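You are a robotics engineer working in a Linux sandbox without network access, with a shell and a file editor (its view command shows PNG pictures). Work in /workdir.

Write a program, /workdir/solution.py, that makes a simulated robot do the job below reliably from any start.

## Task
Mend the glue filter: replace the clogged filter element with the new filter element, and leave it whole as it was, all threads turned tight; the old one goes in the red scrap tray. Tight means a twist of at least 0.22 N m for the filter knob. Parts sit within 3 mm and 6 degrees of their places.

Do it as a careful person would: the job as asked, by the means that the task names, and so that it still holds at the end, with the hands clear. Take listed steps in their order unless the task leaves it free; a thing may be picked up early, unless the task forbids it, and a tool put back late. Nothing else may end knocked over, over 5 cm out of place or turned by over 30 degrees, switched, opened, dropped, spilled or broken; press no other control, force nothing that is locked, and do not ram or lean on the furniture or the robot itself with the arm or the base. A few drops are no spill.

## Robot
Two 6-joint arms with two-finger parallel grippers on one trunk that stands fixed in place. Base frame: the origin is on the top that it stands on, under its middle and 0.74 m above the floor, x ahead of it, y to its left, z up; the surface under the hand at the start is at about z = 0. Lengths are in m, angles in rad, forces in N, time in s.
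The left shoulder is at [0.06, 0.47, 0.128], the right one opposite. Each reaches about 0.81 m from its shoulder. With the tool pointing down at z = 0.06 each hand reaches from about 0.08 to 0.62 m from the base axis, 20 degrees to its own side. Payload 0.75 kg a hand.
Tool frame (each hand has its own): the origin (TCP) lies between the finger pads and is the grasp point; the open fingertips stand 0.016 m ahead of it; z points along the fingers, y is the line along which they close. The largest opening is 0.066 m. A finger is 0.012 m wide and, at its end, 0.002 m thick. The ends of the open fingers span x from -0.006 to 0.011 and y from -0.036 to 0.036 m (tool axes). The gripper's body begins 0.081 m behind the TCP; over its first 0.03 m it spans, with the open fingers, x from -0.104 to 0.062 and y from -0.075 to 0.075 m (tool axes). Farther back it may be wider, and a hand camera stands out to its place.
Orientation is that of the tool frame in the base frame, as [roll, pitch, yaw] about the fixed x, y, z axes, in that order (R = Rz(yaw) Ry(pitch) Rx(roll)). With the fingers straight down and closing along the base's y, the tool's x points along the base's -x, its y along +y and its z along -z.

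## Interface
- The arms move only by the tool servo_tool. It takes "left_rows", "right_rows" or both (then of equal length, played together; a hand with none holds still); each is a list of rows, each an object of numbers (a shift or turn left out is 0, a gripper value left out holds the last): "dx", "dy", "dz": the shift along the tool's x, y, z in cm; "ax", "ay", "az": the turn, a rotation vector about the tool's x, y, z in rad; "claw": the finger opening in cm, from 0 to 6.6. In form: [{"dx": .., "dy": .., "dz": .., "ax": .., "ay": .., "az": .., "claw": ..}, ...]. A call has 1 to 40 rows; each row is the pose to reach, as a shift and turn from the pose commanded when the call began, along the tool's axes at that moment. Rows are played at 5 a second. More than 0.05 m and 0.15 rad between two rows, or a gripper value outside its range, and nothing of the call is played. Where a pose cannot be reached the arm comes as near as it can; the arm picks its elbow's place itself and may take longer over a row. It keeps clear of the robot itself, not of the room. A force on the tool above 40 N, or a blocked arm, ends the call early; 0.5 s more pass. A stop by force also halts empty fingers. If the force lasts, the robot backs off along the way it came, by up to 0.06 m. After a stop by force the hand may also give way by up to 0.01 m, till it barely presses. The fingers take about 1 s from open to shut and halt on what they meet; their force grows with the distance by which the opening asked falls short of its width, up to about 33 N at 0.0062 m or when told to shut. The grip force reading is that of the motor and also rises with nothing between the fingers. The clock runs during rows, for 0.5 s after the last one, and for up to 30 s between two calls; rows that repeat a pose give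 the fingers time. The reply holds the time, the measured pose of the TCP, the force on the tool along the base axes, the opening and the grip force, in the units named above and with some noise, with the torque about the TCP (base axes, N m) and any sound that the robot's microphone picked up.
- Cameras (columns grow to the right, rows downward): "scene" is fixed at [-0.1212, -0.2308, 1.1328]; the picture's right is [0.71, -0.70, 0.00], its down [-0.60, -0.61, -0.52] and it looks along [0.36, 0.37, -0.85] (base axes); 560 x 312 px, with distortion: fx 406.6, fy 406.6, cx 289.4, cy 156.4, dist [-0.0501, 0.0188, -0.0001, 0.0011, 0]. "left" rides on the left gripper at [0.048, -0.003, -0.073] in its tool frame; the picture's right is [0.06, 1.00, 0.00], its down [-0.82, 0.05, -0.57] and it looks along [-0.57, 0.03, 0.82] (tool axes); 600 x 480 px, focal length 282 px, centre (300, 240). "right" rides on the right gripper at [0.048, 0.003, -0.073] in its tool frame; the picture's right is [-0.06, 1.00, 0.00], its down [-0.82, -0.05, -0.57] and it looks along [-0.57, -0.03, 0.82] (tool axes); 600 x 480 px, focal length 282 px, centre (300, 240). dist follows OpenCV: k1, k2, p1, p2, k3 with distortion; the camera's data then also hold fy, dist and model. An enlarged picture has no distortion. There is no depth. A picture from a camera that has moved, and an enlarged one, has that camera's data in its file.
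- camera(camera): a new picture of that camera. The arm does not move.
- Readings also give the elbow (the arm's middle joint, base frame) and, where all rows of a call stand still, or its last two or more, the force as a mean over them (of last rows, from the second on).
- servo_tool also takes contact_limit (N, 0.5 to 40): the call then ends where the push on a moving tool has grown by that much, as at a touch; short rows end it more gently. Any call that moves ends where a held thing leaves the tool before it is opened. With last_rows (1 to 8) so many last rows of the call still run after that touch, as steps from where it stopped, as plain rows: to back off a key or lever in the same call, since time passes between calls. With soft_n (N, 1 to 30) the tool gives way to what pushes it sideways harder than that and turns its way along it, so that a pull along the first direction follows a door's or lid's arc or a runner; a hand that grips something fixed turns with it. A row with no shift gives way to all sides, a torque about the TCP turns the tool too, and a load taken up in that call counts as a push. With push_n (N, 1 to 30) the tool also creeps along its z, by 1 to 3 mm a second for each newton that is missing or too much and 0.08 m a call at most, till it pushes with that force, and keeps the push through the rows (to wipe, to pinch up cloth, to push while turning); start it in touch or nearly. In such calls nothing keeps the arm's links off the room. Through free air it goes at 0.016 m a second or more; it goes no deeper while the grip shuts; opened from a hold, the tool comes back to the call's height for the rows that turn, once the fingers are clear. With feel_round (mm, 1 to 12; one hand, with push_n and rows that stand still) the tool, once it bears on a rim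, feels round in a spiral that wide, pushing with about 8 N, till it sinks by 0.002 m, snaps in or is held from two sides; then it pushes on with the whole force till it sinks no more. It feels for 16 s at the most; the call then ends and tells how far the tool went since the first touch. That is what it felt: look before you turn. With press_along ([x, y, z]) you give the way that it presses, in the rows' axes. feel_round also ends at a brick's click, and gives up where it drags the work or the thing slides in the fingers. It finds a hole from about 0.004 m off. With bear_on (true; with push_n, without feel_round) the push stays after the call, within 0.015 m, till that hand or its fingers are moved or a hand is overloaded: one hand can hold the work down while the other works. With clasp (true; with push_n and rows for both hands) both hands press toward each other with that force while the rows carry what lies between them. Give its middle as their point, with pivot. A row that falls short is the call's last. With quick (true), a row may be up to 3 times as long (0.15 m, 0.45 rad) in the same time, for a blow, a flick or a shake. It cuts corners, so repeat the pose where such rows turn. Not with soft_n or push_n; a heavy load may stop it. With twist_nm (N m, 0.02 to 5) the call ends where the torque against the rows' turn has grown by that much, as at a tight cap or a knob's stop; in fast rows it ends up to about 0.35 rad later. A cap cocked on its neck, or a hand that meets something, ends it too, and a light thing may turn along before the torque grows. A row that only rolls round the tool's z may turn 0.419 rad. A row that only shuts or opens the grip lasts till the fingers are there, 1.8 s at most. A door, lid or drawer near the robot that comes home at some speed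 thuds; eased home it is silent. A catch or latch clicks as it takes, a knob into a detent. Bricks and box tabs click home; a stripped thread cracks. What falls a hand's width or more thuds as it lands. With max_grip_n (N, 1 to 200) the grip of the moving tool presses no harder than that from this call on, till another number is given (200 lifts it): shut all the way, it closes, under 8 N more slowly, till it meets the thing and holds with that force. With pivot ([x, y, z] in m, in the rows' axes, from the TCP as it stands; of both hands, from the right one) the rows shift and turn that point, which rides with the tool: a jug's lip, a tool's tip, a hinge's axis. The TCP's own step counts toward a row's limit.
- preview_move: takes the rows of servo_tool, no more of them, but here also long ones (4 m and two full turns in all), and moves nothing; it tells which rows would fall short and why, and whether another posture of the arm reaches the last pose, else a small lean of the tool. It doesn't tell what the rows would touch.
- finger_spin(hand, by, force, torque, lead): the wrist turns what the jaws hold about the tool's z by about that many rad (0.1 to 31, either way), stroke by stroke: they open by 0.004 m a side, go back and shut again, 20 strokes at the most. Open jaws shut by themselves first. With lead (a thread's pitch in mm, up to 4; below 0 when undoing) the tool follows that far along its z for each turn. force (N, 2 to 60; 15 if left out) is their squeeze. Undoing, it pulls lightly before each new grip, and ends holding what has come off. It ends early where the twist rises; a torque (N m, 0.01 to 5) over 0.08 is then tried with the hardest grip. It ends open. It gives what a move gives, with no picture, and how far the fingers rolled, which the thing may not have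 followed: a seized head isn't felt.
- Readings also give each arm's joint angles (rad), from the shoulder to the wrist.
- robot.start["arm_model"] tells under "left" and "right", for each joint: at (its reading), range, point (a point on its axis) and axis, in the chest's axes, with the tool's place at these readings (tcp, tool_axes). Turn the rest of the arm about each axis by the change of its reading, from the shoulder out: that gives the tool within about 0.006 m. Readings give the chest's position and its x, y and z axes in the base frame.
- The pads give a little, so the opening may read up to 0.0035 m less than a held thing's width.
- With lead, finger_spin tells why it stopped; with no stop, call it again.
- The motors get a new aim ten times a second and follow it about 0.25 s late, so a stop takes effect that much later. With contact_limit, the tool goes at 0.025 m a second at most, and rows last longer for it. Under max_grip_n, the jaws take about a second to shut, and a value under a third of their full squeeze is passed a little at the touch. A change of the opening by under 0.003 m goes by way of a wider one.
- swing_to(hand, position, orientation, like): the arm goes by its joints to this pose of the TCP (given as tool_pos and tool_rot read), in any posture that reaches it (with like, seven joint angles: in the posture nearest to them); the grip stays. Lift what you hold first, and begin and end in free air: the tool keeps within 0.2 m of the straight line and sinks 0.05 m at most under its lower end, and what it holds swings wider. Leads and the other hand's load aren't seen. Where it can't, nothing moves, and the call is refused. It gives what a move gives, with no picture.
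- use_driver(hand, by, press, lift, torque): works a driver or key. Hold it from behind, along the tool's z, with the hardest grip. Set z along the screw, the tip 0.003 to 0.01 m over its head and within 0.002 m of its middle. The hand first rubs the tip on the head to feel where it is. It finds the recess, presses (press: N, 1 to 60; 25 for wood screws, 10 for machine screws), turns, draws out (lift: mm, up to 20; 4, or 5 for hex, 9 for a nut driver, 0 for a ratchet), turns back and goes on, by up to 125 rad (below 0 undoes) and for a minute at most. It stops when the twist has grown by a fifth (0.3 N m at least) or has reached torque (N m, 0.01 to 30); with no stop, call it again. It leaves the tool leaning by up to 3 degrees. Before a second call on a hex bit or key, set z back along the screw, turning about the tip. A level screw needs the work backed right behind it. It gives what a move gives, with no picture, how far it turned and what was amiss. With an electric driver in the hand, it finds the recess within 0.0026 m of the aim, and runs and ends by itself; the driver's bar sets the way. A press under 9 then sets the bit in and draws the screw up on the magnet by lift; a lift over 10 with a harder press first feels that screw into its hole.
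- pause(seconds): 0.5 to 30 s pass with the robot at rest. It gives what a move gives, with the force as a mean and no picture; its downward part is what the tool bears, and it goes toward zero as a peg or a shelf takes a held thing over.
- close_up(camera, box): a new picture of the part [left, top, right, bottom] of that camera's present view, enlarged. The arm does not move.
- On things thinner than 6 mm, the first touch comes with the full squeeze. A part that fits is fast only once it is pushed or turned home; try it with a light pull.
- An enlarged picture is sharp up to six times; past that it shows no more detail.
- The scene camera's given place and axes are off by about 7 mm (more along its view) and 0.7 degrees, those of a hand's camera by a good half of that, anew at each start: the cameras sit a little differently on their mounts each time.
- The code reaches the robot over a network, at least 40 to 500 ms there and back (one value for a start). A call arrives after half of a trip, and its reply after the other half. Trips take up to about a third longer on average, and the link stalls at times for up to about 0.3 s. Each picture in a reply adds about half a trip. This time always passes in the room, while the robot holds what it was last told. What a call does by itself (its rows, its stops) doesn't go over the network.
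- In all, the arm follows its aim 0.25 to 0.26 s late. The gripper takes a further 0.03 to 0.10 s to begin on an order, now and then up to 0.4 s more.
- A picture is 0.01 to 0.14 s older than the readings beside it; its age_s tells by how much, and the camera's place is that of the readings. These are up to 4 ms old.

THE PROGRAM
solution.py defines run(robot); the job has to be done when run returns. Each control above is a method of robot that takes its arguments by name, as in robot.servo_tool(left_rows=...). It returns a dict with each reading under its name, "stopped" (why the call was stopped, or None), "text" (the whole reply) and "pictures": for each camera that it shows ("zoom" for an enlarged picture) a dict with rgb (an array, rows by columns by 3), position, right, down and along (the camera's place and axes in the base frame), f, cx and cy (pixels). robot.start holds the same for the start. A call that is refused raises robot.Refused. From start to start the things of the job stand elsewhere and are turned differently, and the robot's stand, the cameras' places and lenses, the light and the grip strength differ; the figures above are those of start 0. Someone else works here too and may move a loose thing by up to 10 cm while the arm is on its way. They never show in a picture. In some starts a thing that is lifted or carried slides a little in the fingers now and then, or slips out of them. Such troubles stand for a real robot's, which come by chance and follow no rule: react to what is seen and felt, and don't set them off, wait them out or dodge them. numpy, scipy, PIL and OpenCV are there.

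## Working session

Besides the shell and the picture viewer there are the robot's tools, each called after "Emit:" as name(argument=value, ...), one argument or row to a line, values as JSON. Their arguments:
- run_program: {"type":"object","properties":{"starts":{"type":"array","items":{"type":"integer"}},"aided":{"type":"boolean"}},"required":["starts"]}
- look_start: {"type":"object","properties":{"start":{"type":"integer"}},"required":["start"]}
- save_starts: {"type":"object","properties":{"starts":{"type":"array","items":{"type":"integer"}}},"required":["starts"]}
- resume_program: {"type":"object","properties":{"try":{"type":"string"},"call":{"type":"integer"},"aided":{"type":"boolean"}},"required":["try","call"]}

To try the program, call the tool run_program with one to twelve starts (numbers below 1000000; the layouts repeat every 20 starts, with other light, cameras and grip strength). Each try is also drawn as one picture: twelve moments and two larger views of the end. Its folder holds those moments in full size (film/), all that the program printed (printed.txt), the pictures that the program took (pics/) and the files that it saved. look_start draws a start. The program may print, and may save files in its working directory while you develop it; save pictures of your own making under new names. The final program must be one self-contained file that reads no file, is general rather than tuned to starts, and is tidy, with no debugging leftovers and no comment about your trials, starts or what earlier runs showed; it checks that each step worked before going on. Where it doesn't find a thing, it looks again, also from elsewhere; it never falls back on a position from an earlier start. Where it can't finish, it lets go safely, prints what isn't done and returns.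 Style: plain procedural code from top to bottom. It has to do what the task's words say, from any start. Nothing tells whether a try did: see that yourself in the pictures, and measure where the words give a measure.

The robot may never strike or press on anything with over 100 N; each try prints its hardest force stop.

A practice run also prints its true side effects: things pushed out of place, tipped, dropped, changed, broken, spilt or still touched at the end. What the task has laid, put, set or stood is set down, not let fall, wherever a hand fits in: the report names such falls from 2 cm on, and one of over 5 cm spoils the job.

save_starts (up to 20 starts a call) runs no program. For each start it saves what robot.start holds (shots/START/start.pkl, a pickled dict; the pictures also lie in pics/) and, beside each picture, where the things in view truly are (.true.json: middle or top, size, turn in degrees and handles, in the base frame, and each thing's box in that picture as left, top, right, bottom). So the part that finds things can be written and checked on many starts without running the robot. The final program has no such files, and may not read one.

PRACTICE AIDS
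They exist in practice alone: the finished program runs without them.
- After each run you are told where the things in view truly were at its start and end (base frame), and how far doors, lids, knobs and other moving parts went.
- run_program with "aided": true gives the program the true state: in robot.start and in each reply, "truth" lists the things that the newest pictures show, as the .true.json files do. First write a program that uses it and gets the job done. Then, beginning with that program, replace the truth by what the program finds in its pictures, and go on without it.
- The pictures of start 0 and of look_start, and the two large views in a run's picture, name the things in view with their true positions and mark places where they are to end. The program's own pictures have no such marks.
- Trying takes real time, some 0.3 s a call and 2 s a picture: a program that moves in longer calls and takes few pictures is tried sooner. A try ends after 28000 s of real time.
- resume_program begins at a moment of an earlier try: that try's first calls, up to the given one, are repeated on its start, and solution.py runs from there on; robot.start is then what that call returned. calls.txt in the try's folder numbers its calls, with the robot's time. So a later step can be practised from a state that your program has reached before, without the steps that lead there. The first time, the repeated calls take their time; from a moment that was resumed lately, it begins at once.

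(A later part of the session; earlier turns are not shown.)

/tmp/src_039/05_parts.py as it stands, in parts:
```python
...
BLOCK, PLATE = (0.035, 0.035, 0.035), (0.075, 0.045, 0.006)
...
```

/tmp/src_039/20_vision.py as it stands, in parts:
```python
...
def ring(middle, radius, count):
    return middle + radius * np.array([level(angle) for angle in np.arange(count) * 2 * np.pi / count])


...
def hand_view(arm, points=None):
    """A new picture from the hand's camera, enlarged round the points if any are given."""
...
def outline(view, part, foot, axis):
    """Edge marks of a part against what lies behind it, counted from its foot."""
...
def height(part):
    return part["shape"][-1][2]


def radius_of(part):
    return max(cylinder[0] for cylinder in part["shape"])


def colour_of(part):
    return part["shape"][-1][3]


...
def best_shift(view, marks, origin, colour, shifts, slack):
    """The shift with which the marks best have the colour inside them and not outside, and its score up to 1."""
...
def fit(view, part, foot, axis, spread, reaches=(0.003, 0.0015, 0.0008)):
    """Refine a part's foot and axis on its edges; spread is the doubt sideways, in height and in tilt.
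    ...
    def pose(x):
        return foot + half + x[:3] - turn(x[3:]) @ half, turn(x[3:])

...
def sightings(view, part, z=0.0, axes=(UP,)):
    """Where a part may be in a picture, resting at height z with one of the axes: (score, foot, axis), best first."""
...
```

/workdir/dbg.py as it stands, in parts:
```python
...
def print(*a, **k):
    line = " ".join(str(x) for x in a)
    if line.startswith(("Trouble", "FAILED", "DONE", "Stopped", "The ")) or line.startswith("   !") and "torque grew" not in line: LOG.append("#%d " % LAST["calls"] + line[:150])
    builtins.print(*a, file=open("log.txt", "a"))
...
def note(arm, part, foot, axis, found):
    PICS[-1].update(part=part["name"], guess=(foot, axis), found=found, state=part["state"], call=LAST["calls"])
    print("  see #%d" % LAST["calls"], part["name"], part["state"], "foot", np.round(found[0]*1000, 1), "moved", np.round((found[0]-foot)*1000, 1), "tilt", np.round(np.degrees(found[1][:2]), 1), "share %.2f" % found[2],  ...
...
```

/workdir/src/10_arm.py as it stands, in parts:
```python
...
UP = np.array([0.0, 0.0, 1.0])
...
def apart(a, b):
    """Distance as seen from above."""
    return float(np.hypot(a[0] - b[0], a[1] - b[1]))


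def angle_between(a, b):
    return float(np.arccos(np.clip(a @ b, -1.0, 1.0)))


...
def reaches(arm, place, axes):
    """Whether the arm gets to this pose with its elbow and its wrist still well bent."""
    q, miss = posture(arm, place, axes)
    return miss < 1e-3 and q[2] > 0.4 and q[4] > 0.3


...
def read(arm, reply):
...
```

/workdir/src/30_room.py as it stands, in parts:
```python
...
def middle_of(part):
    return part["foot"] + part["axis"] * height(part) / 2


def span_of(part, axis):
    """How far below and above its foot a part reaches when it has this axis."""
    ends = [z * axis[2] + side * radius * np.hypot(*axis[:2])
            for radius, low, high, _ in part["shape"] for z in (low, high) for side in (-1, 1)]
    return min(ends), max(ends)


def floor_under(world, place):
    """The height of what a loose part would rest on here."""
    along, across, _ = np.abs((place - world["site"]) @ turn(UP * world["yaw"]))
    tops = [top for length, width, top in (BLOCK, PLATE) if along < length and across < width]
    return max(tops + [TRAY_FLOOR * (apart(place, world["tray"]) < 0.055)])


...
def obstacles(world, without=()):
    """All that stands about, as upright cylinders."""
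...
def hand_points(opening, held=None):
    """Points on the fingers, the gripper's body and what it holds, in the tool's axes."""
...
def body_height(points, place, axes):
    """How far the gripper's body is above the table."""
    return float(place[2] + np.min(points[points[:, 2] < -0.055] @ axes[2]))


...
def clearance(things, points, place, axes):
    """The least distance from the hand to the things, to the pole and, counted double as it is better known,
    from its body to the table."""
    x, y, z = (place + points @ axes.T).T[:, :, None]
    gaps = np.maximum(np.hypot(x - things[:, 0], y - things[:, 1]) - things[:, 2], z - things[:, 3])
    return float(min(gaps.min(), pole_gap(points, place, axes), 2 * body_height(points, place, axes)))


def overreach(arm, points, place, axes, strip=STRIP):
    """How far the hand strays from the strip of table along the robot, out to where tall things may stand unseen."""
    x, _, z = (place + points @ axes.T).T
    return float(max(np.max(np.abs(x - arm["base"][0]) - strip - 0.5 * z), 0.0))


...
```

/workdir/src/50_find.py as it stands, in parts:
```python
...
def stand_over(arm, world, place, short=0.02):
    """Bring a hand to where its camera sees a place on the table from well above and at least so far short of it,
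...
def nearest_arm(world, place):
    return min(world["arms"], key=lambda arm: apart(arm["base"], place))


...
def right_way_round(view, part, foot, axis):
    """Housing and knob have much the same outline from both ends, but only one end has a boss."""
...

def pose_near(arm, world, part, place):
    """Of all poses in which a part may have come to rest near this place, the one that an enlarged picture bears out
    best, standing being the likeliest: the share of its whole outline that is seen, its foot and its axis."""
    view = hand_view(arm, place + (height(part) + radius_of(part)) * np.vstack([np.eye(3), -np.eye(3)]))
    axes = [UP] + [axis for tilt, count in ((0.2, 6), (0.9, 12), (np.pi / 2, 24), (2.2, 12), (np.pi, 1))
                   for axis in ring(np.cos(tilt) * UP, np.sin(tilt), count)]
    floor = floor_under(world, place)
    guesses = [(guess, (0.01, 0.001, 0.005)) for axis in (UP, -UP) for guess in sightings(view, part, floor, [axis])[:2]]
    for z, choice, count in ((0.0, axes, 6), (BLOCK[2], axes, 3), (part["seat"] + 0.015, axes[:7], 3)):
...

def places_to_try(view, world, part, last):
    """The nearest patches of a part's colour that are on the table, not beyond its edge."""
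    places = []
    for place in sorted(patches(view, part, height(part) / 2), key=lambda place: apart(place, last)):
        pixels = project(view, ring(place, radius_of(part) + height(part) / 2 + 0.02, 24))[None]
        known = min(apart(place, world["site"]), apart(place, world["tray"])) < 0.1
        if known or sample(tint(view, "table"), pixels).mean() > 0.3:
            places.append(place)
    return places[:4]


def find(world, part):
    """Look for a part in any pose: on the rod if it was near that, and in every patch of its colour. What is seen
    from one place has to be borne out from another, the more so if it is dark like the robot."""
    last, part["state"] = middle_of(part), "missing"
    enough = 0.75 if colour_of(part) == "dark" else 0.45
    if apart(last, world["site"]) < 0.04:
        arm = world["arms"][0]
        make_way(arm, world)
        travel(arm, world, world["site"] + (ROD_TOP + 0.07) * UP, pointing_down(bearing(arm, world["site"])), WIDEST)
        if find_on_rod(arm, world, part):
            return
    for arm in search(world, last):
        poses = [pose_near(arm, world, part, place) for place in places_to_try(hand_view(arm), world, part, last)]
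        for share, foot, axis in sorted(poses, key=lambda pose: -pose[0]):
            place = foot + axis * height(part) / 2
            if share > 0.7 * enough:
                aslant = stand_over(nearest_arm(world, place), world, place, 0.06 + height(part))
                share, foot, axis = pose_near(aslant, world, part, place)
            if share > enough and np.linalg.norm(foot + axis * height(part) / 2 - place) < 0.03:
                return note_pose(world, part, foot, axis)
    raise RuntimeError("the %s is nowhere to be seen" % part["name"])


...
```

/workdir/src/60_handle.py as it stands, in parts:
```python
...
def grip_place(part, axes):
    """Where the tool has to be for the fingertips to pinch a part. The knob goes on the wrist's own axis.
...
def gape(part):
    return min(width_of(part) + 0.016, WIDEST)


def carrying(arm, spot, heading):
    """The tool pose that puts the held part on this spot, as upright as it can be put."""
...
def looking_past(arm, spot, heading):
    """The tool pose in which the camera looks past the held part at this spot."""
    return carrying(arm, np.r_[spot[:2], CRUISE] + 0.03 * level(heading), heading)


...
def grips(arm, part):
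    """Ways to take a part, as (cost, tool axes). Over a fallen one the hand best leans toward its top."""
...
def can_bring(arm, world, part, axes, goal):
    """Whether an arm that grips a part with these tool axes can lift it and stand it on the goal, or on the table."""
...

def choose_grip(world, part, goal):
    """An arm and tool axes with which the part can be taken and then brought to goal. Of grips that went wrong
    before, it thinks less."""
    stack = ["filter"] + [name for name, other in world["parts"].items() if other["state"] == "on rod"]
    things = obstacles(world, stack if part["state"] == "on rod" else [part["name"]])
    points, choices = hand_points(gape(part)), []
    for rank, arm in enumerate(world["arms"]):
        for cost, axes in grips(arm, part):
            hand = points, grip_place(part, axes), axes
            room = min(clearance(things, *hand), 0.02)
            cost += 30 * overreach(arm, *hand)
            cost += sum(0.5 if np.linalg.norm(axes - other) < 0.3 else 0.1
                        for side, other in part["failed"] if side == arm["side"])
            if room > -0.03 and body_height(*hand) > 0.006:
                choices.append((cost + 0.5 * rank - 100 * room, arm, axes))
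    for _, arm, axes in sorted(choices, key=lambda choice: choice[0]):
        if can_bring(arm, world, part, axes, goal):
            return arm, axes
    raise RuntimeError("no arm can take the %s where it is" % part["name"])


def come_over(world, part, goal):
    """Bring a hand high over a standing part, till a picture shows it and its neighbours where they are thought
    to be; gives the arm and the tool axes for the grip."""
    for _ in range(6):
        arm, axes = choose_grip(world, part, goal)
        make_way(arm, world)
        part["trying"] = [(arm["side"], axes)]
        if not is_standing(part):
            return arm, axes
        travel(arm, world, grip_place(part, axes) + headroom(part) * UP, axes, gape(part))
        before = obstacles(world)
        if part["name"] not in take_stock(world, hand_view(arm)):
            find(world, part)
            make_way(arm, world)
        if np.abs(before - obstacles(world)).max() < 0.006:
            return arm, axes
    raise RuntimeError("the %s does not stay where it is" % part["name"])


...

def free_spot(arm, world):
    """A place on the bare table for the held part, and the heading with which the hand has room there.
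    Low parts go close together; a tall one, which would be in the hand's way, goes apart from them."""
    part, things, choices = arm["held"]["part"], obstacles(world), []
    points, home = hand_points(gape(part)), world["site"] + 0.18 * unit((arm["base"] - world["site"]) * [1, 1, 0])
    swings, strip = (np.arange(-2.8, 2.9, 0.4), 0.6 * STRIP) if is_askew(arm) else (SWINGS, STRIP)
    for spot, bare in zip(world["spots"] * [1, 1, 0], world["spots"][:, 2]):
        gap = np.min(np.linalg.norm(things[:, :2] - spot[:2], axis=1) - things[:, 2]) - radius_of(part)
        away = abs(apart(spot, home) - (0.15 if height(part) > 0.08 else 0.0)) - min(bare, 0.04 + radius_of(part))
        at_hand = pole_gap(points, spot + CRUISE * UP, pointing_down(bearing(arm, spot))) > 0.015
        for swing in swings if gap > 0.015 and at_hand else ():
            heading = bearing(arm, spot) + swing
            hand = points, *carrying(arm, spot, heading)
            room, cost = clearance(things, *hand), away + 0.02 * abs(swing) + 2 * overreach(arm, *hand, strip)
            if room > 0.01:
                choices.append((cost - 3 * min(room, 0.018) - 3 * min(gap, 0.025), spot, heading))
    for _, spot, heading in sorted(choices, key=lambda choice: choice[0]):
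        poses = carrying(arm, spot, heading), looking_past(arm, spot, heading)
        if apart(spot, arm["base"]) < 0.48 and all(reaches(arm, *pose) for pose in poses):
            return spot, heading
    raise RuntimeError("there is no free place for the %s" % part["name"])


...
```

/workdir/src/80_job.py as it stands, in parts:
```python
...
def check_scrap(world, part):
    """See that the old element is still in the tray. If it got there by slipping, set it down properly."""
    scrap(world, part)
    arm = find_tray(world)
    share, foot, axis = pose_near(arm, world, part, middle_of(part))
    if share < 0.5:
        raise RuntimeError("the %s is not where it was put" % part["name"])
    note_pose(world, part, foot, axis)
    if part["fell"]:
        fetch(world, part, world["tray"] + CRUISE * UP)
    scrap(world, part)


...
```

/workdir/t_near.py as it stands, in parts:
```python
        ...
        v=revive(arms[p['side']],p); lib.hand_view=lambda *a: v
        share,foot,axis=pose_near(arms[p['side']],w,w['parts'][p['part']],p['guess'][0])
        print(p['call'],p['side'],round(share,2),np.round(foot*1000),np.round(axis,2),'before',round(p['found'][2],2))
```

```bash
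cd /workdir && sed -n '/The test drops the new element/,/== putting on the new element/p' runs/041_start149/log.txt | grep -v "guess\|hover\|settled\|  down\|stock" | cut -c1-170 | awk 'NR<22 || NR>130' | head -120
```

```text
The test drops the new element from [0.2   0.071 0.12 ]
   ! left 490.3 None ['heard: thud']
Trouble: the new element has left the fingers
  see #249 new element missing foot [257.4  65.5  20.4] moved [-0.4 -3.2 -9.6] tilt [55.9 11.2] share 0.89 TRUE [0.289, 0.073, 0.016] foot [-0.005, 0.038] tilt 91
  see #250 new element missing foot [257.2  65.2  20.2] moved [-55.5 -15.3  -9.8] tilt [55.9 11.2] share 0.89 TRUE [0.289, 0.073, 0.016] foot [-0.005, 0.038] tilt 91
  see #252 new element missing foot [288.7  92.3   1. ] moved [  2.   20.9 -16.6] tilt [-0.1  0.2] share 0.13 TRUE [0.289, 0.073, 0.016] foot [-0.005, 0.038] tilt 91
  see #254 new element missing foot [288.4  92.8  60.9] moved [ 1.9 21.7 43.6] tilt [ 0.1 -0.2] share 0.12 TRUE [0.289, 0.073, 0.016] foot [-0.005, 0.038] tilt 91
  see #257 new element missing foot [269.2  85.2  60.5] moved [10.2 13.6 30.5] tilt [0.5 0.1] share 0.13 TRUE [0.289, 0.073, 0.016] foot [-0.005, 0.038] tilt 91
  see #258 new element missing foot [270.8  83.2  -0.5] moved [-41.5  -0.4 -30.5] tilt [-1.2  0.3] share 0.14 TRUE [0.289, 0.073, 0.016] foot [-0.005, 0.038] tilt 91
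  see #261 new element missing foot [290.1  93.5   0.9] moved [ 31.2  23.1 -29.1] tilt [-0.1  0.2] share 0.12 TRUE [0.289, 0.073, 0.016] foot [-0.005, 0.038] tilt 91
  see #264 new element missing foot [314.7  78.4  17.1] moved [ 59.1   6.8 -12.9] tilt [-56.2 -10.3] share 0.63 TRUE [0.289, 0.073, 0.016] foot [-0.005, 0.038] tilt 91
  see #265 new element missing foot [-175.8  140.3   -1.5] moved [-26.5  -6.6 -31.5] tilt [ 0.1 -0.5] share 0.14 TRUE [0.289, 0.073, 0.016] foot [-0.005, 0.038] tilt 91
  see #267 new element missing foot [269.2  74.5  59. ] moved [-16.1   1.5  39.5] tilt [ 2.5 -0.2] share 0.12 TRUE [0.289, 0.073, 0.016] foot [-0.005, 0.038] tilt 91
  see #270 new element missing foot [255.2  65.9  21.8] moved [ 1.8 -2.6 -8.2] tilt [56.  11.4] share 0.90 TRUE [0.289, 0.073, 0.016] foot [-0.005, 0.038] tilt 91
  see #271 new element missing foot [255.1  65.9  21.9] moved [-56.4 -15.5  -8.1] tilt [56.  11.3] share 0.91 TRUE [0.289, 0.073, 0.016] foot [-0.005, 0.038] tilt 91
  see #272 new element missing foot [-166.8  154.9   59.5] moved [-7.4 11.3 29.5] tilt [-0.3  0.5] share 0.10 TRUE [0.289, 0.073, 0.016] foot [-0.005, 0.038] tilt 91
  see #274 new element missing foot [288.3  92.2   1. ] moved [  3.9  20.4 -18.7] tilt [-0.1  0.2] share 0.12 TRUE [0.289, 0.073, 0.016] foot [-0.005, 0.038] tilt 91
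  see #276 new element missing foot [288.6  91.8   1. ] moved [  4.1  20.  -18.6] tilt [-0.1  0.2] share 0.12 TRUE [0.289, 0.073, 0.016] foot [-0.005, 0.038] tilt 91
  see #280 new element missing foot [257.6  63.8  19.1] moved [  1.9   4.8 -10.9] tilt [55.5 13.7] share 0.63 TRUE [0.289, 0.073, 0.016] foot [-0.005, 0.038] tilt 91
  see #283 new element missing foot [269.3  75.3  59. ] moved [-17.4   4.3  42.3] tilt [ 2.8 -0.2] share 0.16 TRUE [0.289, 0.073, 0.016] foot [-0.005, 0.038] tilt 91
  see #287 new element missing foot [258.2  62.9  20.1] moved [-1.6  3.8 -9.9] tilt [55.3 14. ] share 0.91 TRUE [0.289, 0.073, 0.016] foot [-0.005, 0.038] tilt 91
  see #526 new element missing foot [288.1  93.2   1. ] moved [  2.4  20.8 -17.8] tilt [-0.1  0.2] share 0.13 TRUE [0.289, 0.073, 0.016] foot [-0.005, 0.038] tilt 91
  see #529 new element missing foot [255.1  65.6  21.9] moved [ 1.7 -2.7 -8.1] tilt [56.  11.3] share 0.90 TRUE [0.289, 0.073, 0.016] foot [-0.005, 0.038] tilt 91
  see #530 new element missing foot [-156.3  137.7   26.2] moved [ 3.3 -5.5 -3.8] tilt [-6.5 56.8] share 0.25 TRUE [0.289, 0.073, 0.016] foot [-0.005, 0.038] tilt 91
  see #532 new element missing foot [288.1  92.2  60.9] moved [ 3.7 20.7 41.1] tilt [ 0.1 -0.2] share 0.13 TRUE [0.289, 0.073, 0.016] foot [-0.005, 0.038] tilt 91
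  see #536 new element missing foot [315.6  78.   14.7] moved [ 59.7  18.9 -15.3] tilt [-55.5 -13.6] share 0.63 TRUE [0.289, 0.073, 0.016] foot [-0.005, 0.038] tilt 91
  see #539 new element missing foot [269.2  75.   59. ] moved [-17.3   4.1  42. ] tilt [ 2.8 -0.2] share 0.15 TRUE [0.289, 0.073, 0.016] foot [-0.005, 0.038] tilt 91
  see #543 new element missing foot [258.4  63.   20.1] moved [-1.5  3.9 -9.9] tilt [55.3 14. ] share 0.91 TRUE [0.289, 0.073, 0.016] foot [-0.005, 0.038] tilt 91
  see #544 new element missing foot [258.4  63.   20.2] moved [-57.1  -7.4  -9.8] tilt [55.3 14. ] share 0.91 TRUE [0.289, 0.073, 0.016] foot [-0.005, 0.038] tilt 91
  see #545 new element missing foot [-20.1 208.5  49.3] moved [ 7.2 -4.3 19.3] tilt [-33.9  27.8] share 0.23 TRUE [0.289, 0.073, 0.016] foot [-0.005, 0.038] tilt 91
  see #548 new element missing foot [288.5  92.2   0.9] moved [  1.2  21.9 -16.5] tilt [-0.1  0.2] share 0.11 TRUE [0.289, 0.073, 0.016] foot [-0.005, 0.038] tilt 91
  see #550 new element missing foot [269.6  74.3  59. ] moved [-17.7   4.   41.7] tilt [ 2.7 -0.2] share 0.13 TRUE [0.289, 0.073, 0.016] foot [-0.005, 0.038] tilt 91
  see #553 new element missing foot [316.3  80.9  20. ] moved [ 57.2   6.8 -10. ] tilt [-55.5 -14.1] share 0.84 TRUE [0.289, 0.073, 0.016] foot [-0.005, 0.038] tilt 91
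  see #554 new element missing foot [315.9  81.3  20.3] moved [ 3.8 -4.7 -9.7] tilt [-55.7 -13.3] share 0.79 TRUE [0.289, 0.073, 0.016] foot [-0.005, 0.038] tilt 91
  see #556 new element missing foot [288.5  92.3   0.9] moved [  1.3  18.8 -18.5] tilt [-0.1  0.2] share 0.11 TRUE [0.289, 0.073, 0.016] foot [-0.005, 0.038] tilt 91
  see #558 new element missing foot [288.5  92.1   0.9] moved [  1.8  17.7 -19.6] tilt [-0.1  0.2] share 0.11 TRUE [0.289, 0.073, 0.016] foot [-0.005, 0.038] tilt 91
  see #561 new element missing foot [315.   85.   23.1] moved [57.5  7.1 -6.9] tilt [-54.8 -16.4] share 0.61 TRUE [0.289, 0.073, 0.016] foot [-0.005, 0.038] tilt 91
  see #563 new element missing foot [288.2  93.4   0.9] moved [  1.9  17.  -20.3] tilt [-0.1  0.2] share 0.12 TRUE [0.289, 0.073, 0.016] foot [-0.005, 0.038] tilt 91
  see #566 new element missing foot [-78.  217.3  14.1] moved [ -0.7 -26.2 -15.9] tilt [-12.4  37.7] share 0.37 TRUE [0.289, 0.073, 0.016] foot [-0.005, 0.038] tilt 91
  see #567 new element missing foot [-140.5   92.    25.6] moved [ 10.1 -57.5  -4.4] tilt [-26.   50.4] share 0.32 TRUE [0.289, 0.073, 0.016] foot [-0.005, 0.038] tilt 91
  see #568 new element missing foot [-83.3 253.9  63.1] moved [101.5 -25.7  33.1] tilt [-0.1  0.2] share 0.18 TRUE [0.289, 0.073, 0.016] foot [-0.005, 0.038] tilt 91
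  see #570 new element missing foot [-56.6 230.5   3.1] moved [ 27.8  -6.6 -32.6] tilt [ 1.4 -0.1] share 0.30 TRUE [0.289, 0.073, 0.016] foot [-0.005, 0.038] tilt 91
  see #572 new element missing foot [-143.5  148.9   54. ] moved [10.6 30.5 32.7] tilt [-39.7  24.2] share 0.29 TRUE [0.289, 0.073, 0.016] foot [-0.005, 0.038] tilt 91
  see #575 new element missing foot [-142.1   95.1   19.4] moved [ 13.6 -48.  -10.6] tilt [-21.2  52.9] share 0.31 TRUE [0.289, 0.073, 0.016] foot [-0.005, 0.038] tilt 91
  see #576 new element missing foot [-246.9  105.1   44. ] moved [23.5 12.5 14. ] tilt [-44.7 -24.8] share 0.15 TRUE [0.289, 0.073, 0.016] foot [-0.005, 0.038] tilt 91
  see #577 new element missing foot [-259.5   94.9   57.4] moved [ 92.1 -62.7  27.4] tilt [-0.7 -0.4] share 0.12 TRUE [0.289, 0.073, 0.016] foot [-0.005, 0.038] tilt 91
  see #581 new element missing foot [314.1  77.2  16.9] moved [ 64.5  15.2 -13.1] tilt [-55.3 -14.4] share 0.29 TRUE [0.289, 0.073, 0.016] foot [-0.005, 0.038] tilt 91
  see #582 new element missing foot [-104.4  296.9   22.8] moved [-33.6   7.8  -7.2] tilt [54.8 16.6] share 0.45 TRUE [0.289, 0.073, 0.016] foot [-0.005, 0.038] tilt 91
  see #585 new element missing foot [-75.7 305.6  23. ] moved [0. 0. 0.] tilt [0. 0.] share 0.00 TRUE [0.289, 0.073, 0.016] foot [-0.005, 0.038] tilt 91
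  see #589 new element missing foot [257.9  57.9  24.3] moved [-1.5 11.6 -5.7] tilt [55.3 14.5] share 0.36 TRUE [0.289, 0.073, 0.016] foot [-0.005, 0.038] tilt 91
  see #592 new element missing foot [268.9  76.   59.1] moved [-17.9  10.5  37. ] tilt [ 2.9 -0.2] share 0.15 TRUE [0.289, 0.073, 0.016] foot [-0.005, 0.038] tilt 91
Trouble: the new element is nowhere to be seen
  see #595 new element missing foot [316.1  77.   14.7] moved [ 58.3   8.7 -15.3] tilt [-55.9 -11.2] share 0.89 TRUE [0.289, 0.073, 0.016] foot [-0.005, 0.038] tilt 91
  see #596 new element missing foot [257.3  65.2  20. ] moved [-55.8 -14.9 -10. ] tilt [55.9 11.2] share 0.89 TRUE [0.289, 0.073, 0.016] foot [-0.005, 0.038] tilt 91
  see #598 new element missing foot [241.6  76.3   0.7] moved [-45.2   5.2 -16.8] tilt [-0.1  0.1] share 0.12 TRUE [0.289, 0.073, 0.016] foot [-0.005, 0.038] tilt 91
  see #600 new element missing foot [288.8  91.8   1. ] moved [  2.3  20.7 -16.2] tilt [-0.1  0.2] share 0.12 TRUE [0.289, 0.073, 0.016] foot [-0.005, 0.038] tilt 91
  see #603 new element missing foot [269.4  84.3  60.5] moved [10.6 12.9 30.5] tilt [0.5 0.1] share 0.11 TRUE [0.289, 0.073, 0.016] foot [-0.005, 0.038] tilt 91
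  see #604 new element missing foot [269.3  85.   60.5] moved [-42.9   1.3  30.5] tilt [0.5 0.1] share 0.13 TRUE [0.289, 0.073, 0.016] foot [-0.005, 0.038] tilt 91
  see #607 new element missing foot [270.5  84.2  -0.1] moved [ 11.3  13.3 -30.1] tilt [-0.8  0.1] share 0.12 TRUE [0.289, 0.073, 0.016] foot [-0.005, 0.038] tilt 91
  see #608 new element missing foot [290.9  91.7   0.7] moved [-21.7   8.8 -29.3] tilt [-0.1  0.2] share 0.11 TRUE [0.289, 0.073, 0.016] foot [-0.005, 0.038] tilt 91
  see #611 new element missing foot [256.1  67.1  21.5] moved [ 0.3 -5.  -8.5] tilt [56.1 10.4] share 0.64 TRUE [0.289, 0.073, 0.016] foot [-0.005, 0.038] tilt 91
  see #612 new element missing foot [-176.4  140.1   -1.5] moved [-26.4  -6.5 -31.5] tilt [ 0.1 -0.5] share 0.13 TRUE [0.289, 0.073, 0.016] foot [-0.005, 0.038] tilt 91
  see #614 new element missing foot [288.2  92.4   0.9] moved [  2.6  19.8 -18. ] tilt [-0.1  0.2] share 0.11 TRUE [0.289, 0.073, 0.016] foot [-0.005, 0.038] tilt 91
  see #617 new element missing foot [313.9  77.5  17.8] moved [ 60.2   9.1 -12.2] tilt [-56.  -11.3] share 0.91 TRUE [0.289, 0.073, 0.016] foot [-0.005, 0.038] tilt 91
  see #618 new element missing foot [313.6  77.6  17.8] moved [  1.8  -3.3 -12.2] tilt [-56.  -11.3] share 0.90 TRUE [0.289, 0.073, 0.016] foot [-0.005, 0.038] tilt 91
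  see #619 new element missing foot [-161.2  137.4   18.5] moved [ -1.9  -6.8 -11.5] tilt [-6.5 56.8] share 0.25 TRUE [0.289, 0.073, 0.016] foot [-0.005, 0.038] tilt 91
  see #621 new element missing foot [288.4  92.3   0.9] moved [  3.8  20.7 -19. ] tilt [-0.1  0.2] share 0.13 TRUE [0.289, 0.073, 0.016] foot [-0.005, 0.038] tilt 91
  see #623 new element missing foot [288.   93.2  60.8] moved [ 3.7 21.5 40.9] tilt [ 0.1 -0.2] share 0.13 TRUE [0.289, 0.073, 0.016] foot [-0.005, 0.038] tilt 91
  see #627 new element missing foot [257.6  63.9  19.1] moved [  1.6   4.3 -10.9] tilt [55.5 13.7] share 0.63 TRUE [0.289, 0.073, 0.016] foot [-0.005, 0.038] tilt 91
  see #630 new element missing foot [311.7  84.6  33.4] moved [25.1 13.6 16.7] tilt [-55.2 -14.5] share 0.65 TRUE [0.289, 0.073, 0.016] foot [-0.005, 0.038] tilt 91
  see #632 new element on table foot [259.1  65.1  17.1] moved [  5.2  -4.3 -11.3] tilt [55.8 12.7] share 0.96 TRUE [0.289, 0.073, 0.016] foot [-0.005, 0.038] tilt 91
grip left t 1843.8 p [300.6  74.6  29.8] tilt [-16.39  -4.05] w 31.1 g 16.0 F [-0.2, 1.1, 0.1] M [0.02, 0.02, 0.01] 
  see #640 new element held foot [258.5  64.5  16.3] moved [-0.6 -0.6 -0.8] tilt [55.7 13.6] share 0.94 TRUE [0.288, 0.073, 0.016] foot [-0.005, 0.037] tilt 91
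  hold [-37.4  -0.9  25.6] [54.5  1. ]
lifted left t 1847.2 p [300.8  74.7  86.7] tilt [-16.56  -3.65] w 31.1 g 15.9 F [2.7, -4.2, -0.5] M [0.05, 0.1, -0.01] 
  see #643 new element held foot [166.1 196.  138.2] moved [ 1.2 -0.3  0.1] tilt [-20.1  53.7] share 0.90 TRUE [0.156, 0.225, 0.138] foot [0.117, 0.159] tilt 91
  hold [-38.1   0.1  25.7] [54.6  0.6]
  bare 949 949 0
   brought down left t 1861.8 miss [0.5 0.1 1.2] deg [-0.3 -0.   0.3] F [-1.1, 2.2, 0.9]
  see #648 new element on table foot [143.6 252.1   0.2] moved [-1.  -1.4  0.2] tilt [-0.  -0.1] share 0.09 TRUE [0.145, 0.254, 0.016] foot [-0.004, 0.037] tilt 90
  see #652 new element missing foot [155.4 224.   11. ] moved [ 21.1 -55.9 -19. ] tilt [-20.   53.6] share 0.85 TRUE [0.145, 0.254, 0.016] foot [-0.004, 0.037] tilt 90
  see #653 new element missing foot [-80.7 228.5   1.2] moved [ -2.4 -12.5 -28.8] tilt [0.2 0.5] share 0.19 TRUE [0.145, 0.254, 0.016] foot [-0.004, 0.037] tilt 90
  see #654 new element missing foot [-79.5 229.   -0.4] moved [ 66.6  83.1 -30.4] tilt [0.2 0.1] share 0.20 TRUE [0.145, 0.254, 0.016] foot [-0.004, 0.037] tilt 90
  see #656 new element missing foot [134.6 279.7  14.3] moved [-10.4  27.7   1.7] tilt [ 20.  -53.6] share 0.83 TRUE [0.145, 0.254, 0.016] foot [-0.004, 0.037] tilt 90
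  see #658 new element on table foot [154.4 226.2  16.7] moved [-1.1  2.6  5.2] tilt [-20.   53.6] share 0.95 TRUE [0.145, 0.254, 0.016] foot [-0.004, 0.037] tilt 90
grip left t 1901.0 p [139.3 264.8  30.7] tilt [  6.   -15.92] w 31.1 g 15.3 F [-0.4, -1.6, 1.7] M [0.18, 0.14, 0.0] 
  see #662 new element held foot [154.5 225.9  16.2] moved [ 0.7 -0.  -0.5] tilt [-20.8  53.4] share 0.95 TRUE [0.145, 0.254, 0.016] foot [-0.004, 0.037] tilt 90
  hold [-35.5   0.5  26.2] [54.3 -0.6]
lifted left t 1904.4 p [139.5 264.8  91.6] tilt [  6.07 -16.08] w 31.1 g 15.6 F [0.3, 0.9, -0.2] M [0.08, 0.07, 0.01] 
  see #665 new element held foot [165.8 196.3 138.2] moved [ 0.1 -0.1  0.2] tilt [-21.4  53.1] share 0.90 TRUE [0.155, 0.225, 0.138] foot [0.116, 0.159] tilt 91
  hold [-35.7   0.5  26.1] [54.3 -0.8]
  bare 949 949 0
   brought down left t 1916.3 miss [-0.1 -0.9  1.2] deg [-0.1 -0.1 -0.1] F [-0.8, 1.2, 0.9]
  see #670 new element on table foot [141.5 251.1   0.6] moved [-2.5 -1.4  0.6] tilt [ 0.  -0.5] share 0.08 TRUE [0.145, 0.254, 0.016] foot [-0.004, 0.037] tilt 90
  see #674 new element missing foot [156.1 223.2  11.1] moved [ 22.2 -55.6 -18.9] tilt [-21.2  53.1] share 0.84 TRUE [0.145, 0.254, 0.016] foot [-0.004, 0.037] tilt 90
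  see #675 new element missing foot [-79.2 229.3   1.3] moved [ -1.2 -11.2 -28.7] tilt [0.4 0.4] share 0.21 TRUE [0.145, 0.254, 0.016] foot [-0.004, 0.037] tilt 90
  see #676 new element missing foot [-79.3 229.4  -0.1] moved [ 68.9  84.3 -30.1] tilt [0.4 0.2] share 0.21 TRUE [0.145, 0.254, 0.016] foot [-0.004, 0.037] tilt 90
  see #678 new element missing foot [156.  223.1  11.2] moved [ 10.9 -27.9  -1.5] tilt [-21.2  53.2] share 0.81 TRUE [0.145, 0.254, 0.016] foot [-0.004, 0.037] tilt 90
  see #680 new element on table foot [155.  225.4  16.5] moved [-1.   2.3  5.3] tilt [-21.2  53.2] share 0.95 TRUE [0.145, 0.254, 0.016] foot [-0.004, 0.037] tilt 90
grip left t 1959.3 p [138.8 266.   29.1] tilt [  5.98 -15.5 ] w 31.1 g 15.9 F [-0.2, -0.6, -0.5] M [0.08, 0.04, 0.02] 
  see #684 new element held foot [155.3 225.5  16.2] moved [ 0.4  0.1 -0.3] tilt [-21.6  53.1] share 0.95 TRUE [0.145, 0.253, 0.017] foot [-0.004, 0.037] tilt 90
  hold [-38.1   0.5  25. ] [54.5 -0.5]
lifted left t 1962.7 p [138.8 266.2  89.6] tilt [  5.95 -15.4 ] w 31.1 g 15.6 F [1.0, -0.7, 1.0] M [0.15, 0.07, -0.02] 
  see #687 new element held foot [167.  197.8 137.5] moved [-0.1 -0.  -0. ] tilt [-21.5  53.1] share 0.89 TRUE [0.157, 0.226, 0.137] foot [0.116, 0.159] tilt 91
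  hold [-38.1   0.4  25. ] [54.5 -0.5]
  bare 949 949 0
   brought down left t 1973.7 miss [ 0.1 -0.4  0.8] deg [-0.2 -0.1  0.2] F [-1.1, 0.1, 0.9]
  see #692 new element on table foot [143.1 250.3   0.3] moved [-1.2 -2.8  0.3] tilt [ 0.2 -0.2] share 0.08 TRUE [0.145, 0.253, 0.016] foot [-0.004, 0.037] tilt 90
  see #696 new element missing foot [134.4 278.4  14.2] moved [  0.1  -0.  -15.8] tilt [ 21.3 -53.1] share 0.84 TRUE [0.145, 0.253, 0.016] foot [-0.004, 0.037] tilt 90
  see #697 new element missing foot [-80.7 228.    0.6] moved [ -2.1 -12.9 -29.4] tilt [0.2 0.8] share 0.21 TRUE [0.145, 0.253, 0.016] foot [-0.004, 0.037] tilt 90
  see #698 new element missing foot [-79.1 229.2  -0.9] moved [ 67.2  83.7 -30.9] tilt [0.4 0.1] share 0.20 TRUE [0.145, 0.253, 0.016] foot [-0.004, 0.037] tilt 90
  see #700 new element missing foot [156.7 222.5  11.6] moved [ 11.2 -28.2  -1. ] tilt [-21.2  53.2] share 0.81 TRUE [0.145, 0.253, 0.016] foot [-0.004, 0.037] tilt 90
  see #702 new element on table foot [155.5 225.3  16.4] moved [-1.2  2.9  4.8] tilt [-21.3  53.2] share 0.94 TRUE [0.145, 0.253, 0.016] foot [-0.004, 0.037] tilt 90
grip left t 2016.6 p [139.7 264.2  29.5] tilt [  6.58 -15.66] w 31.1 g 16.5 F [0.4, -0.5, 1.3] M [0.19, 0.08, 0.02] 
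  see #707 new element held foot [156.  225.1  16.3] moved [ 0.7 -0.1 -0.1] tilt [-21.7  53. ] share 0.94 TRUE [0.145, 0.253, 0.017] foot [-0.004, 0.037] tilt 90
  hold [-36.6   0.4  25.2] [54.3 -0.3]
lifted left t 2020.1 p [140.2 264.3  89.5] tilt [  6.82 -15.86] w 31.1 g 15.7 F [0.4, 0.2, 0.4] M [0.07, 0.09, 0.03] 
  see #710 new element held foot [166.7 198.1 137.6] moved [ 0.2  0.1 -0.3] tilt [-21.1  53.3] share 0.90 TRUE [0.156, 0.227, 0.137] foot [0.116, 0.159] tilt 91
  hold [-36.4   0.7  25.5] [54.4 -0.4]
  bare 949 949 0
```

```bash
cd /workdir && cat e4.py; grep "==" runs/041_start137/log.txt; python3 - <<'EOF'
def sub(f, a, b, n=1):
    s=open('src/'+f).read(); assert s.count(a)>=1, (f,a); open('src/'+f,'w').write(s.replace(a,b) if n==0 else s.replace(a,b,n))
s=open('src/50_find.py').read()
a=s.index('def pose_near('); b=s.index('def places_to_try(')
s=s[:a]+'''def likelihood(world, part, foot, axis):
    """How likely a part is to rest like this: most of all standing, and not at all in the air or in the place of
    another that looks like it."""
    middle, lowest = foot + axis * height(part) / 2, foot[2] + span_of(part, axis)[0]
    tops = [top for x, y, radius, top in obstacles(world) if apart(middle, (x, y)) < radius + radius_of(part)]
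    alike = [other for other in world["parts"].values() if other is not part and other["state"] == "on table" and
             colour_of(other) in (colour_of(part), "dark" * (colour_of(part) == "brown"))]
    if not -0.006 < lowest < max(tops + [0.0]) + 0.012 or any(apart(middle, middle_of(o)) < 0.015 for o in alike):
        return -1.0
    return (abs(lowest - floor_under(world, middle)) < 0.004) * (0.15 if abs(axis[2]) > 0.998 else 0.08)


def poses_near(arm, world, part, place, hints=()):
    """The poses in which an enlarged picture shows a part near this place, as (share of its whole outline that is
    seen, foot, axis), best first. Those that agree with the hints from another picture count for more."""
    view = hand_view(arm, place + (height(part) + radius_of(part)) * np.vstack([np.eye(3), -np.eye(3)]))
    axes = [UP] + [axis for tilt, count in ((0.2, 6), (0.9, 12), (np.pi / 2, 24), (2.2, 12), (np.pi, 1))
                   for axis in ring(np.cos(tilt) * UP, np.sin(tilt), count)]
    floor, level_spread, free_spread = floor_under(world, place), (0.01, 0.001, 0.005), (0.01, 0.01, 0.15)
    guesses = [(hint, free_spread) for hint in hints[:6]]
    guesses += [(guess, level_spread) for axis in (UP, -UP) for guess in sightings(view, part, floor, [axis])[:2]]
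    for z, choice, count in ((0.0, axes, 6), (BLOCK[2], axes, 3), (part["seat"] + 0.015, axes[:7], 3)):
        guesses += [(guess, free_spread) for guess in sightings(view, part, z, choice)[:count]]
    found = [(0.0, 0.0, place, UP)]
    for (_, foot, axis), spread in guesses:
        foot, axis, _ = fit(view, part, foot, axis, spread, (0.008, 0.004))
        if "boss" in part:
            foot, axis = right_way_round(view, part, foot, axis)
        foot, axis, share = fit(view, part, foot, axis, spread, (0.004, 0.002, 0.001))
        marks = outline(view, part, foot, axis)
        share *= len(marks) / len(outline({"eye": view["eye"]}, part, foot, axis))
        share = min(share, best_shift(view, marks, foot, colour_of(part), np.zeros((1, 3)), 0.003)[0])
        doubt = min([np.linalg.norm(foot - f) / 0.02 + angle_between(axis, a) / 0.3 for _, f, a in hints] + [1.0])
        score = share + likelihood(world, part, foot, axis) + 0.1 * (1.0 - doubt)
        print("    guess", np.round(foot * 1000), np.round(axis, 2), round(share, 2), round(score, 2))
        if score >= share:
            found.append((score, share, foot, axis))
    poses = [pose[1:] for pose in sorted(found, key=lambda pose: -pose[0])]
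    note(arm, part, place, UP, poses[0][1:] + poses[0][:1])
    return poses


'''+s[b:]
open('src/50_find.py','w').write(s)
sub('50_find.py','''        poses = [pose_near(arm, world, part, place) for place in places_to_try(hand_view(arm), world, part, last)]
        for share, foot, axis in sorted(poses, key=lambda pose: -pose[0]):
            place = foot + axis * height(part) / 2
            if share > 0.7 * enough:
                aslant = stand_over(nearest_arm(world, place), world, place, 0.06 + height(part))
                share, foot, axis = pose_near(aslant, world, part, place)
''','''        looks = [poses_near(arm, world, part, place) for place in places_to_try(hand_view(arm), world, part, last)]
        for poses in sorted(looks, key=lambda poses: -poses[0][0]):
            share, foot, axis = poses[0]
            place, hints = foot + axis * height(part) / 2, [pose for pose in poses if pose[0] > 0.7 * enough]
            if share > 0.7 * enough:
                aslant = stand_over(nearest_arm(world, place), world, place, 0.06 + height(part))
                share, foot, axis = poses_near(aslant, world, part, place, hints)[0]
''')
sub('80_job.py','''share, foot, axis = pose_near(arm, world, part, middle_of(part))''','''share, foot, axis = poses_near(arm, world, part, middle_of(part))[0]''')
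s=open('src/60_handle.py').read()
a=s.index('def choose_grip('); b=s.index('def come_over(')
s=s[:a]+'''def best_grip(world, part, goal):
    """The cost, the arm and the tool axes of the best way to take a part and bring it to goal, if there is one.
    Of grips that went wrong before, it thinks less."""
    stack = ["filter"] + [name for name, other in world["parts"].items() if other["state"] == "on rod"]
    things = obstacles(world, stack if part["state"] == "on rod" else [part["name"]])
    points, choices = hand_points(gape(part)), []
    for rank, arm in enumerate(world["arms"]):
        for cost, axes in grips(arm, part):
            hand = points, grip_place(part, axes), axes
            want = max(0.02 - clearance(things, *hand), 0.0)
            cost += 0.5 * rank + 100 * want + 30 * overreach(arm, *hand)
            cost += sum(0.5 if np.linalg.norm(axes - other) < 0.3 else 0.1
                        for side, other in part["failed"] if side == arm["side"])
            if want < 0.05 and body_height(*hand) > 0.006:
                choices.append((cost, arm, axes))
    for cost, arm, axes in sorted(choices, key=lambda choice: choice[0]):
        if can_bring(arm, world, part, axes, goal):
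            return cost, arm, axes
    return np.inf, None, None


'''+s[b:]
open('src/60_handle.py','w').write(s)
sub('60_handle.py','''        arm, axes = choose_grip(world, part, goal)
''','''        _, arm, axes = best_grip(world, part, goal)
        if arm is None:
            raise RuntimeError("no arm can take the %s where it is" % part["name"])
''')
sub('60_handle.py','''def free_spot(arm, world):''','''def suits(arm, world, spot, heading):
    """Whether the arm can put the held part on this spot; if that is on its side, so that it can then be stood up."""
    held, (place, axes) = arm["held"], carrying(arm, spot, heading)
    lying = dict(held["part"], foot=place + axes @ held["foot"], axis=axes @ held["axis"], state="on table", failed=[])
    return (reaches(arm, place, axes) and reaches(arm, *looking_past(arm, spot, heading)) and
            (held["tilt"] < 1.0 or best_grip(world, lying, None)[0] < 3.0))


def free_spot(arm, world):''')
sub('60_handle.py','''        poses = carrying(arm, spot, heading), looking_past(arm, spot, heading)
        if apart(spot, arm["base"]) < 0.48 and all(reaches(arm, *pose) for pose in poses):
''','''        if apart(spot, arm["base"]) < 0.48 and suits(arm, world, spot, heading):
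''')
s=open('lib.py').read()
s+='''
def choose_grip(w,p,g):
    c,a,x=best_grip(w,p,g)
    if a is None: raise RuntimeError("no arm can take it")
    return a,x
'''
open('lib.py','w').write(s)
s=open('t_near.py').read().replace("pose_near(arms[p['side']],w,w['parts'][p['part']],p['guess'][0])","poses_near(arms[p['side']],w,w['parts'][p['part']],p['guess'][0])[0]")
open('t_near.py','w').write(s)
EOF
```

```text
def run(robot):
    spy(robot)
    world = restore(robot, *RESUME)
    try:
        for k, (step, name, words) in list(enumerate(STEPS))[FROM:TO]:
            persist(world, step, world["parts"][name]); checkpoint(world, "%d %s" % (k, words))
        print("DONE")
    except RuntimeError as e:
        print("FAILED", e)
    finally: dump(site=world["site"], arms={a["side"]: {k: v for k, v in a.items() if k not in ("robot", "views", "reply")} for a in world["arms"]})
    summary()
== ready: call 52
== taking off the knob: call 116
== taking off the washer: call 130
== taking off the housing: call 143
== taking off the disc: call 167
== taking off the gasket: call 180
== putting the old element in the tray: call 198
== putting on the new element: call 242
== putting on the gasket: call 259
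== putting on the disc: call 274
== putting on the housing: call 322
```

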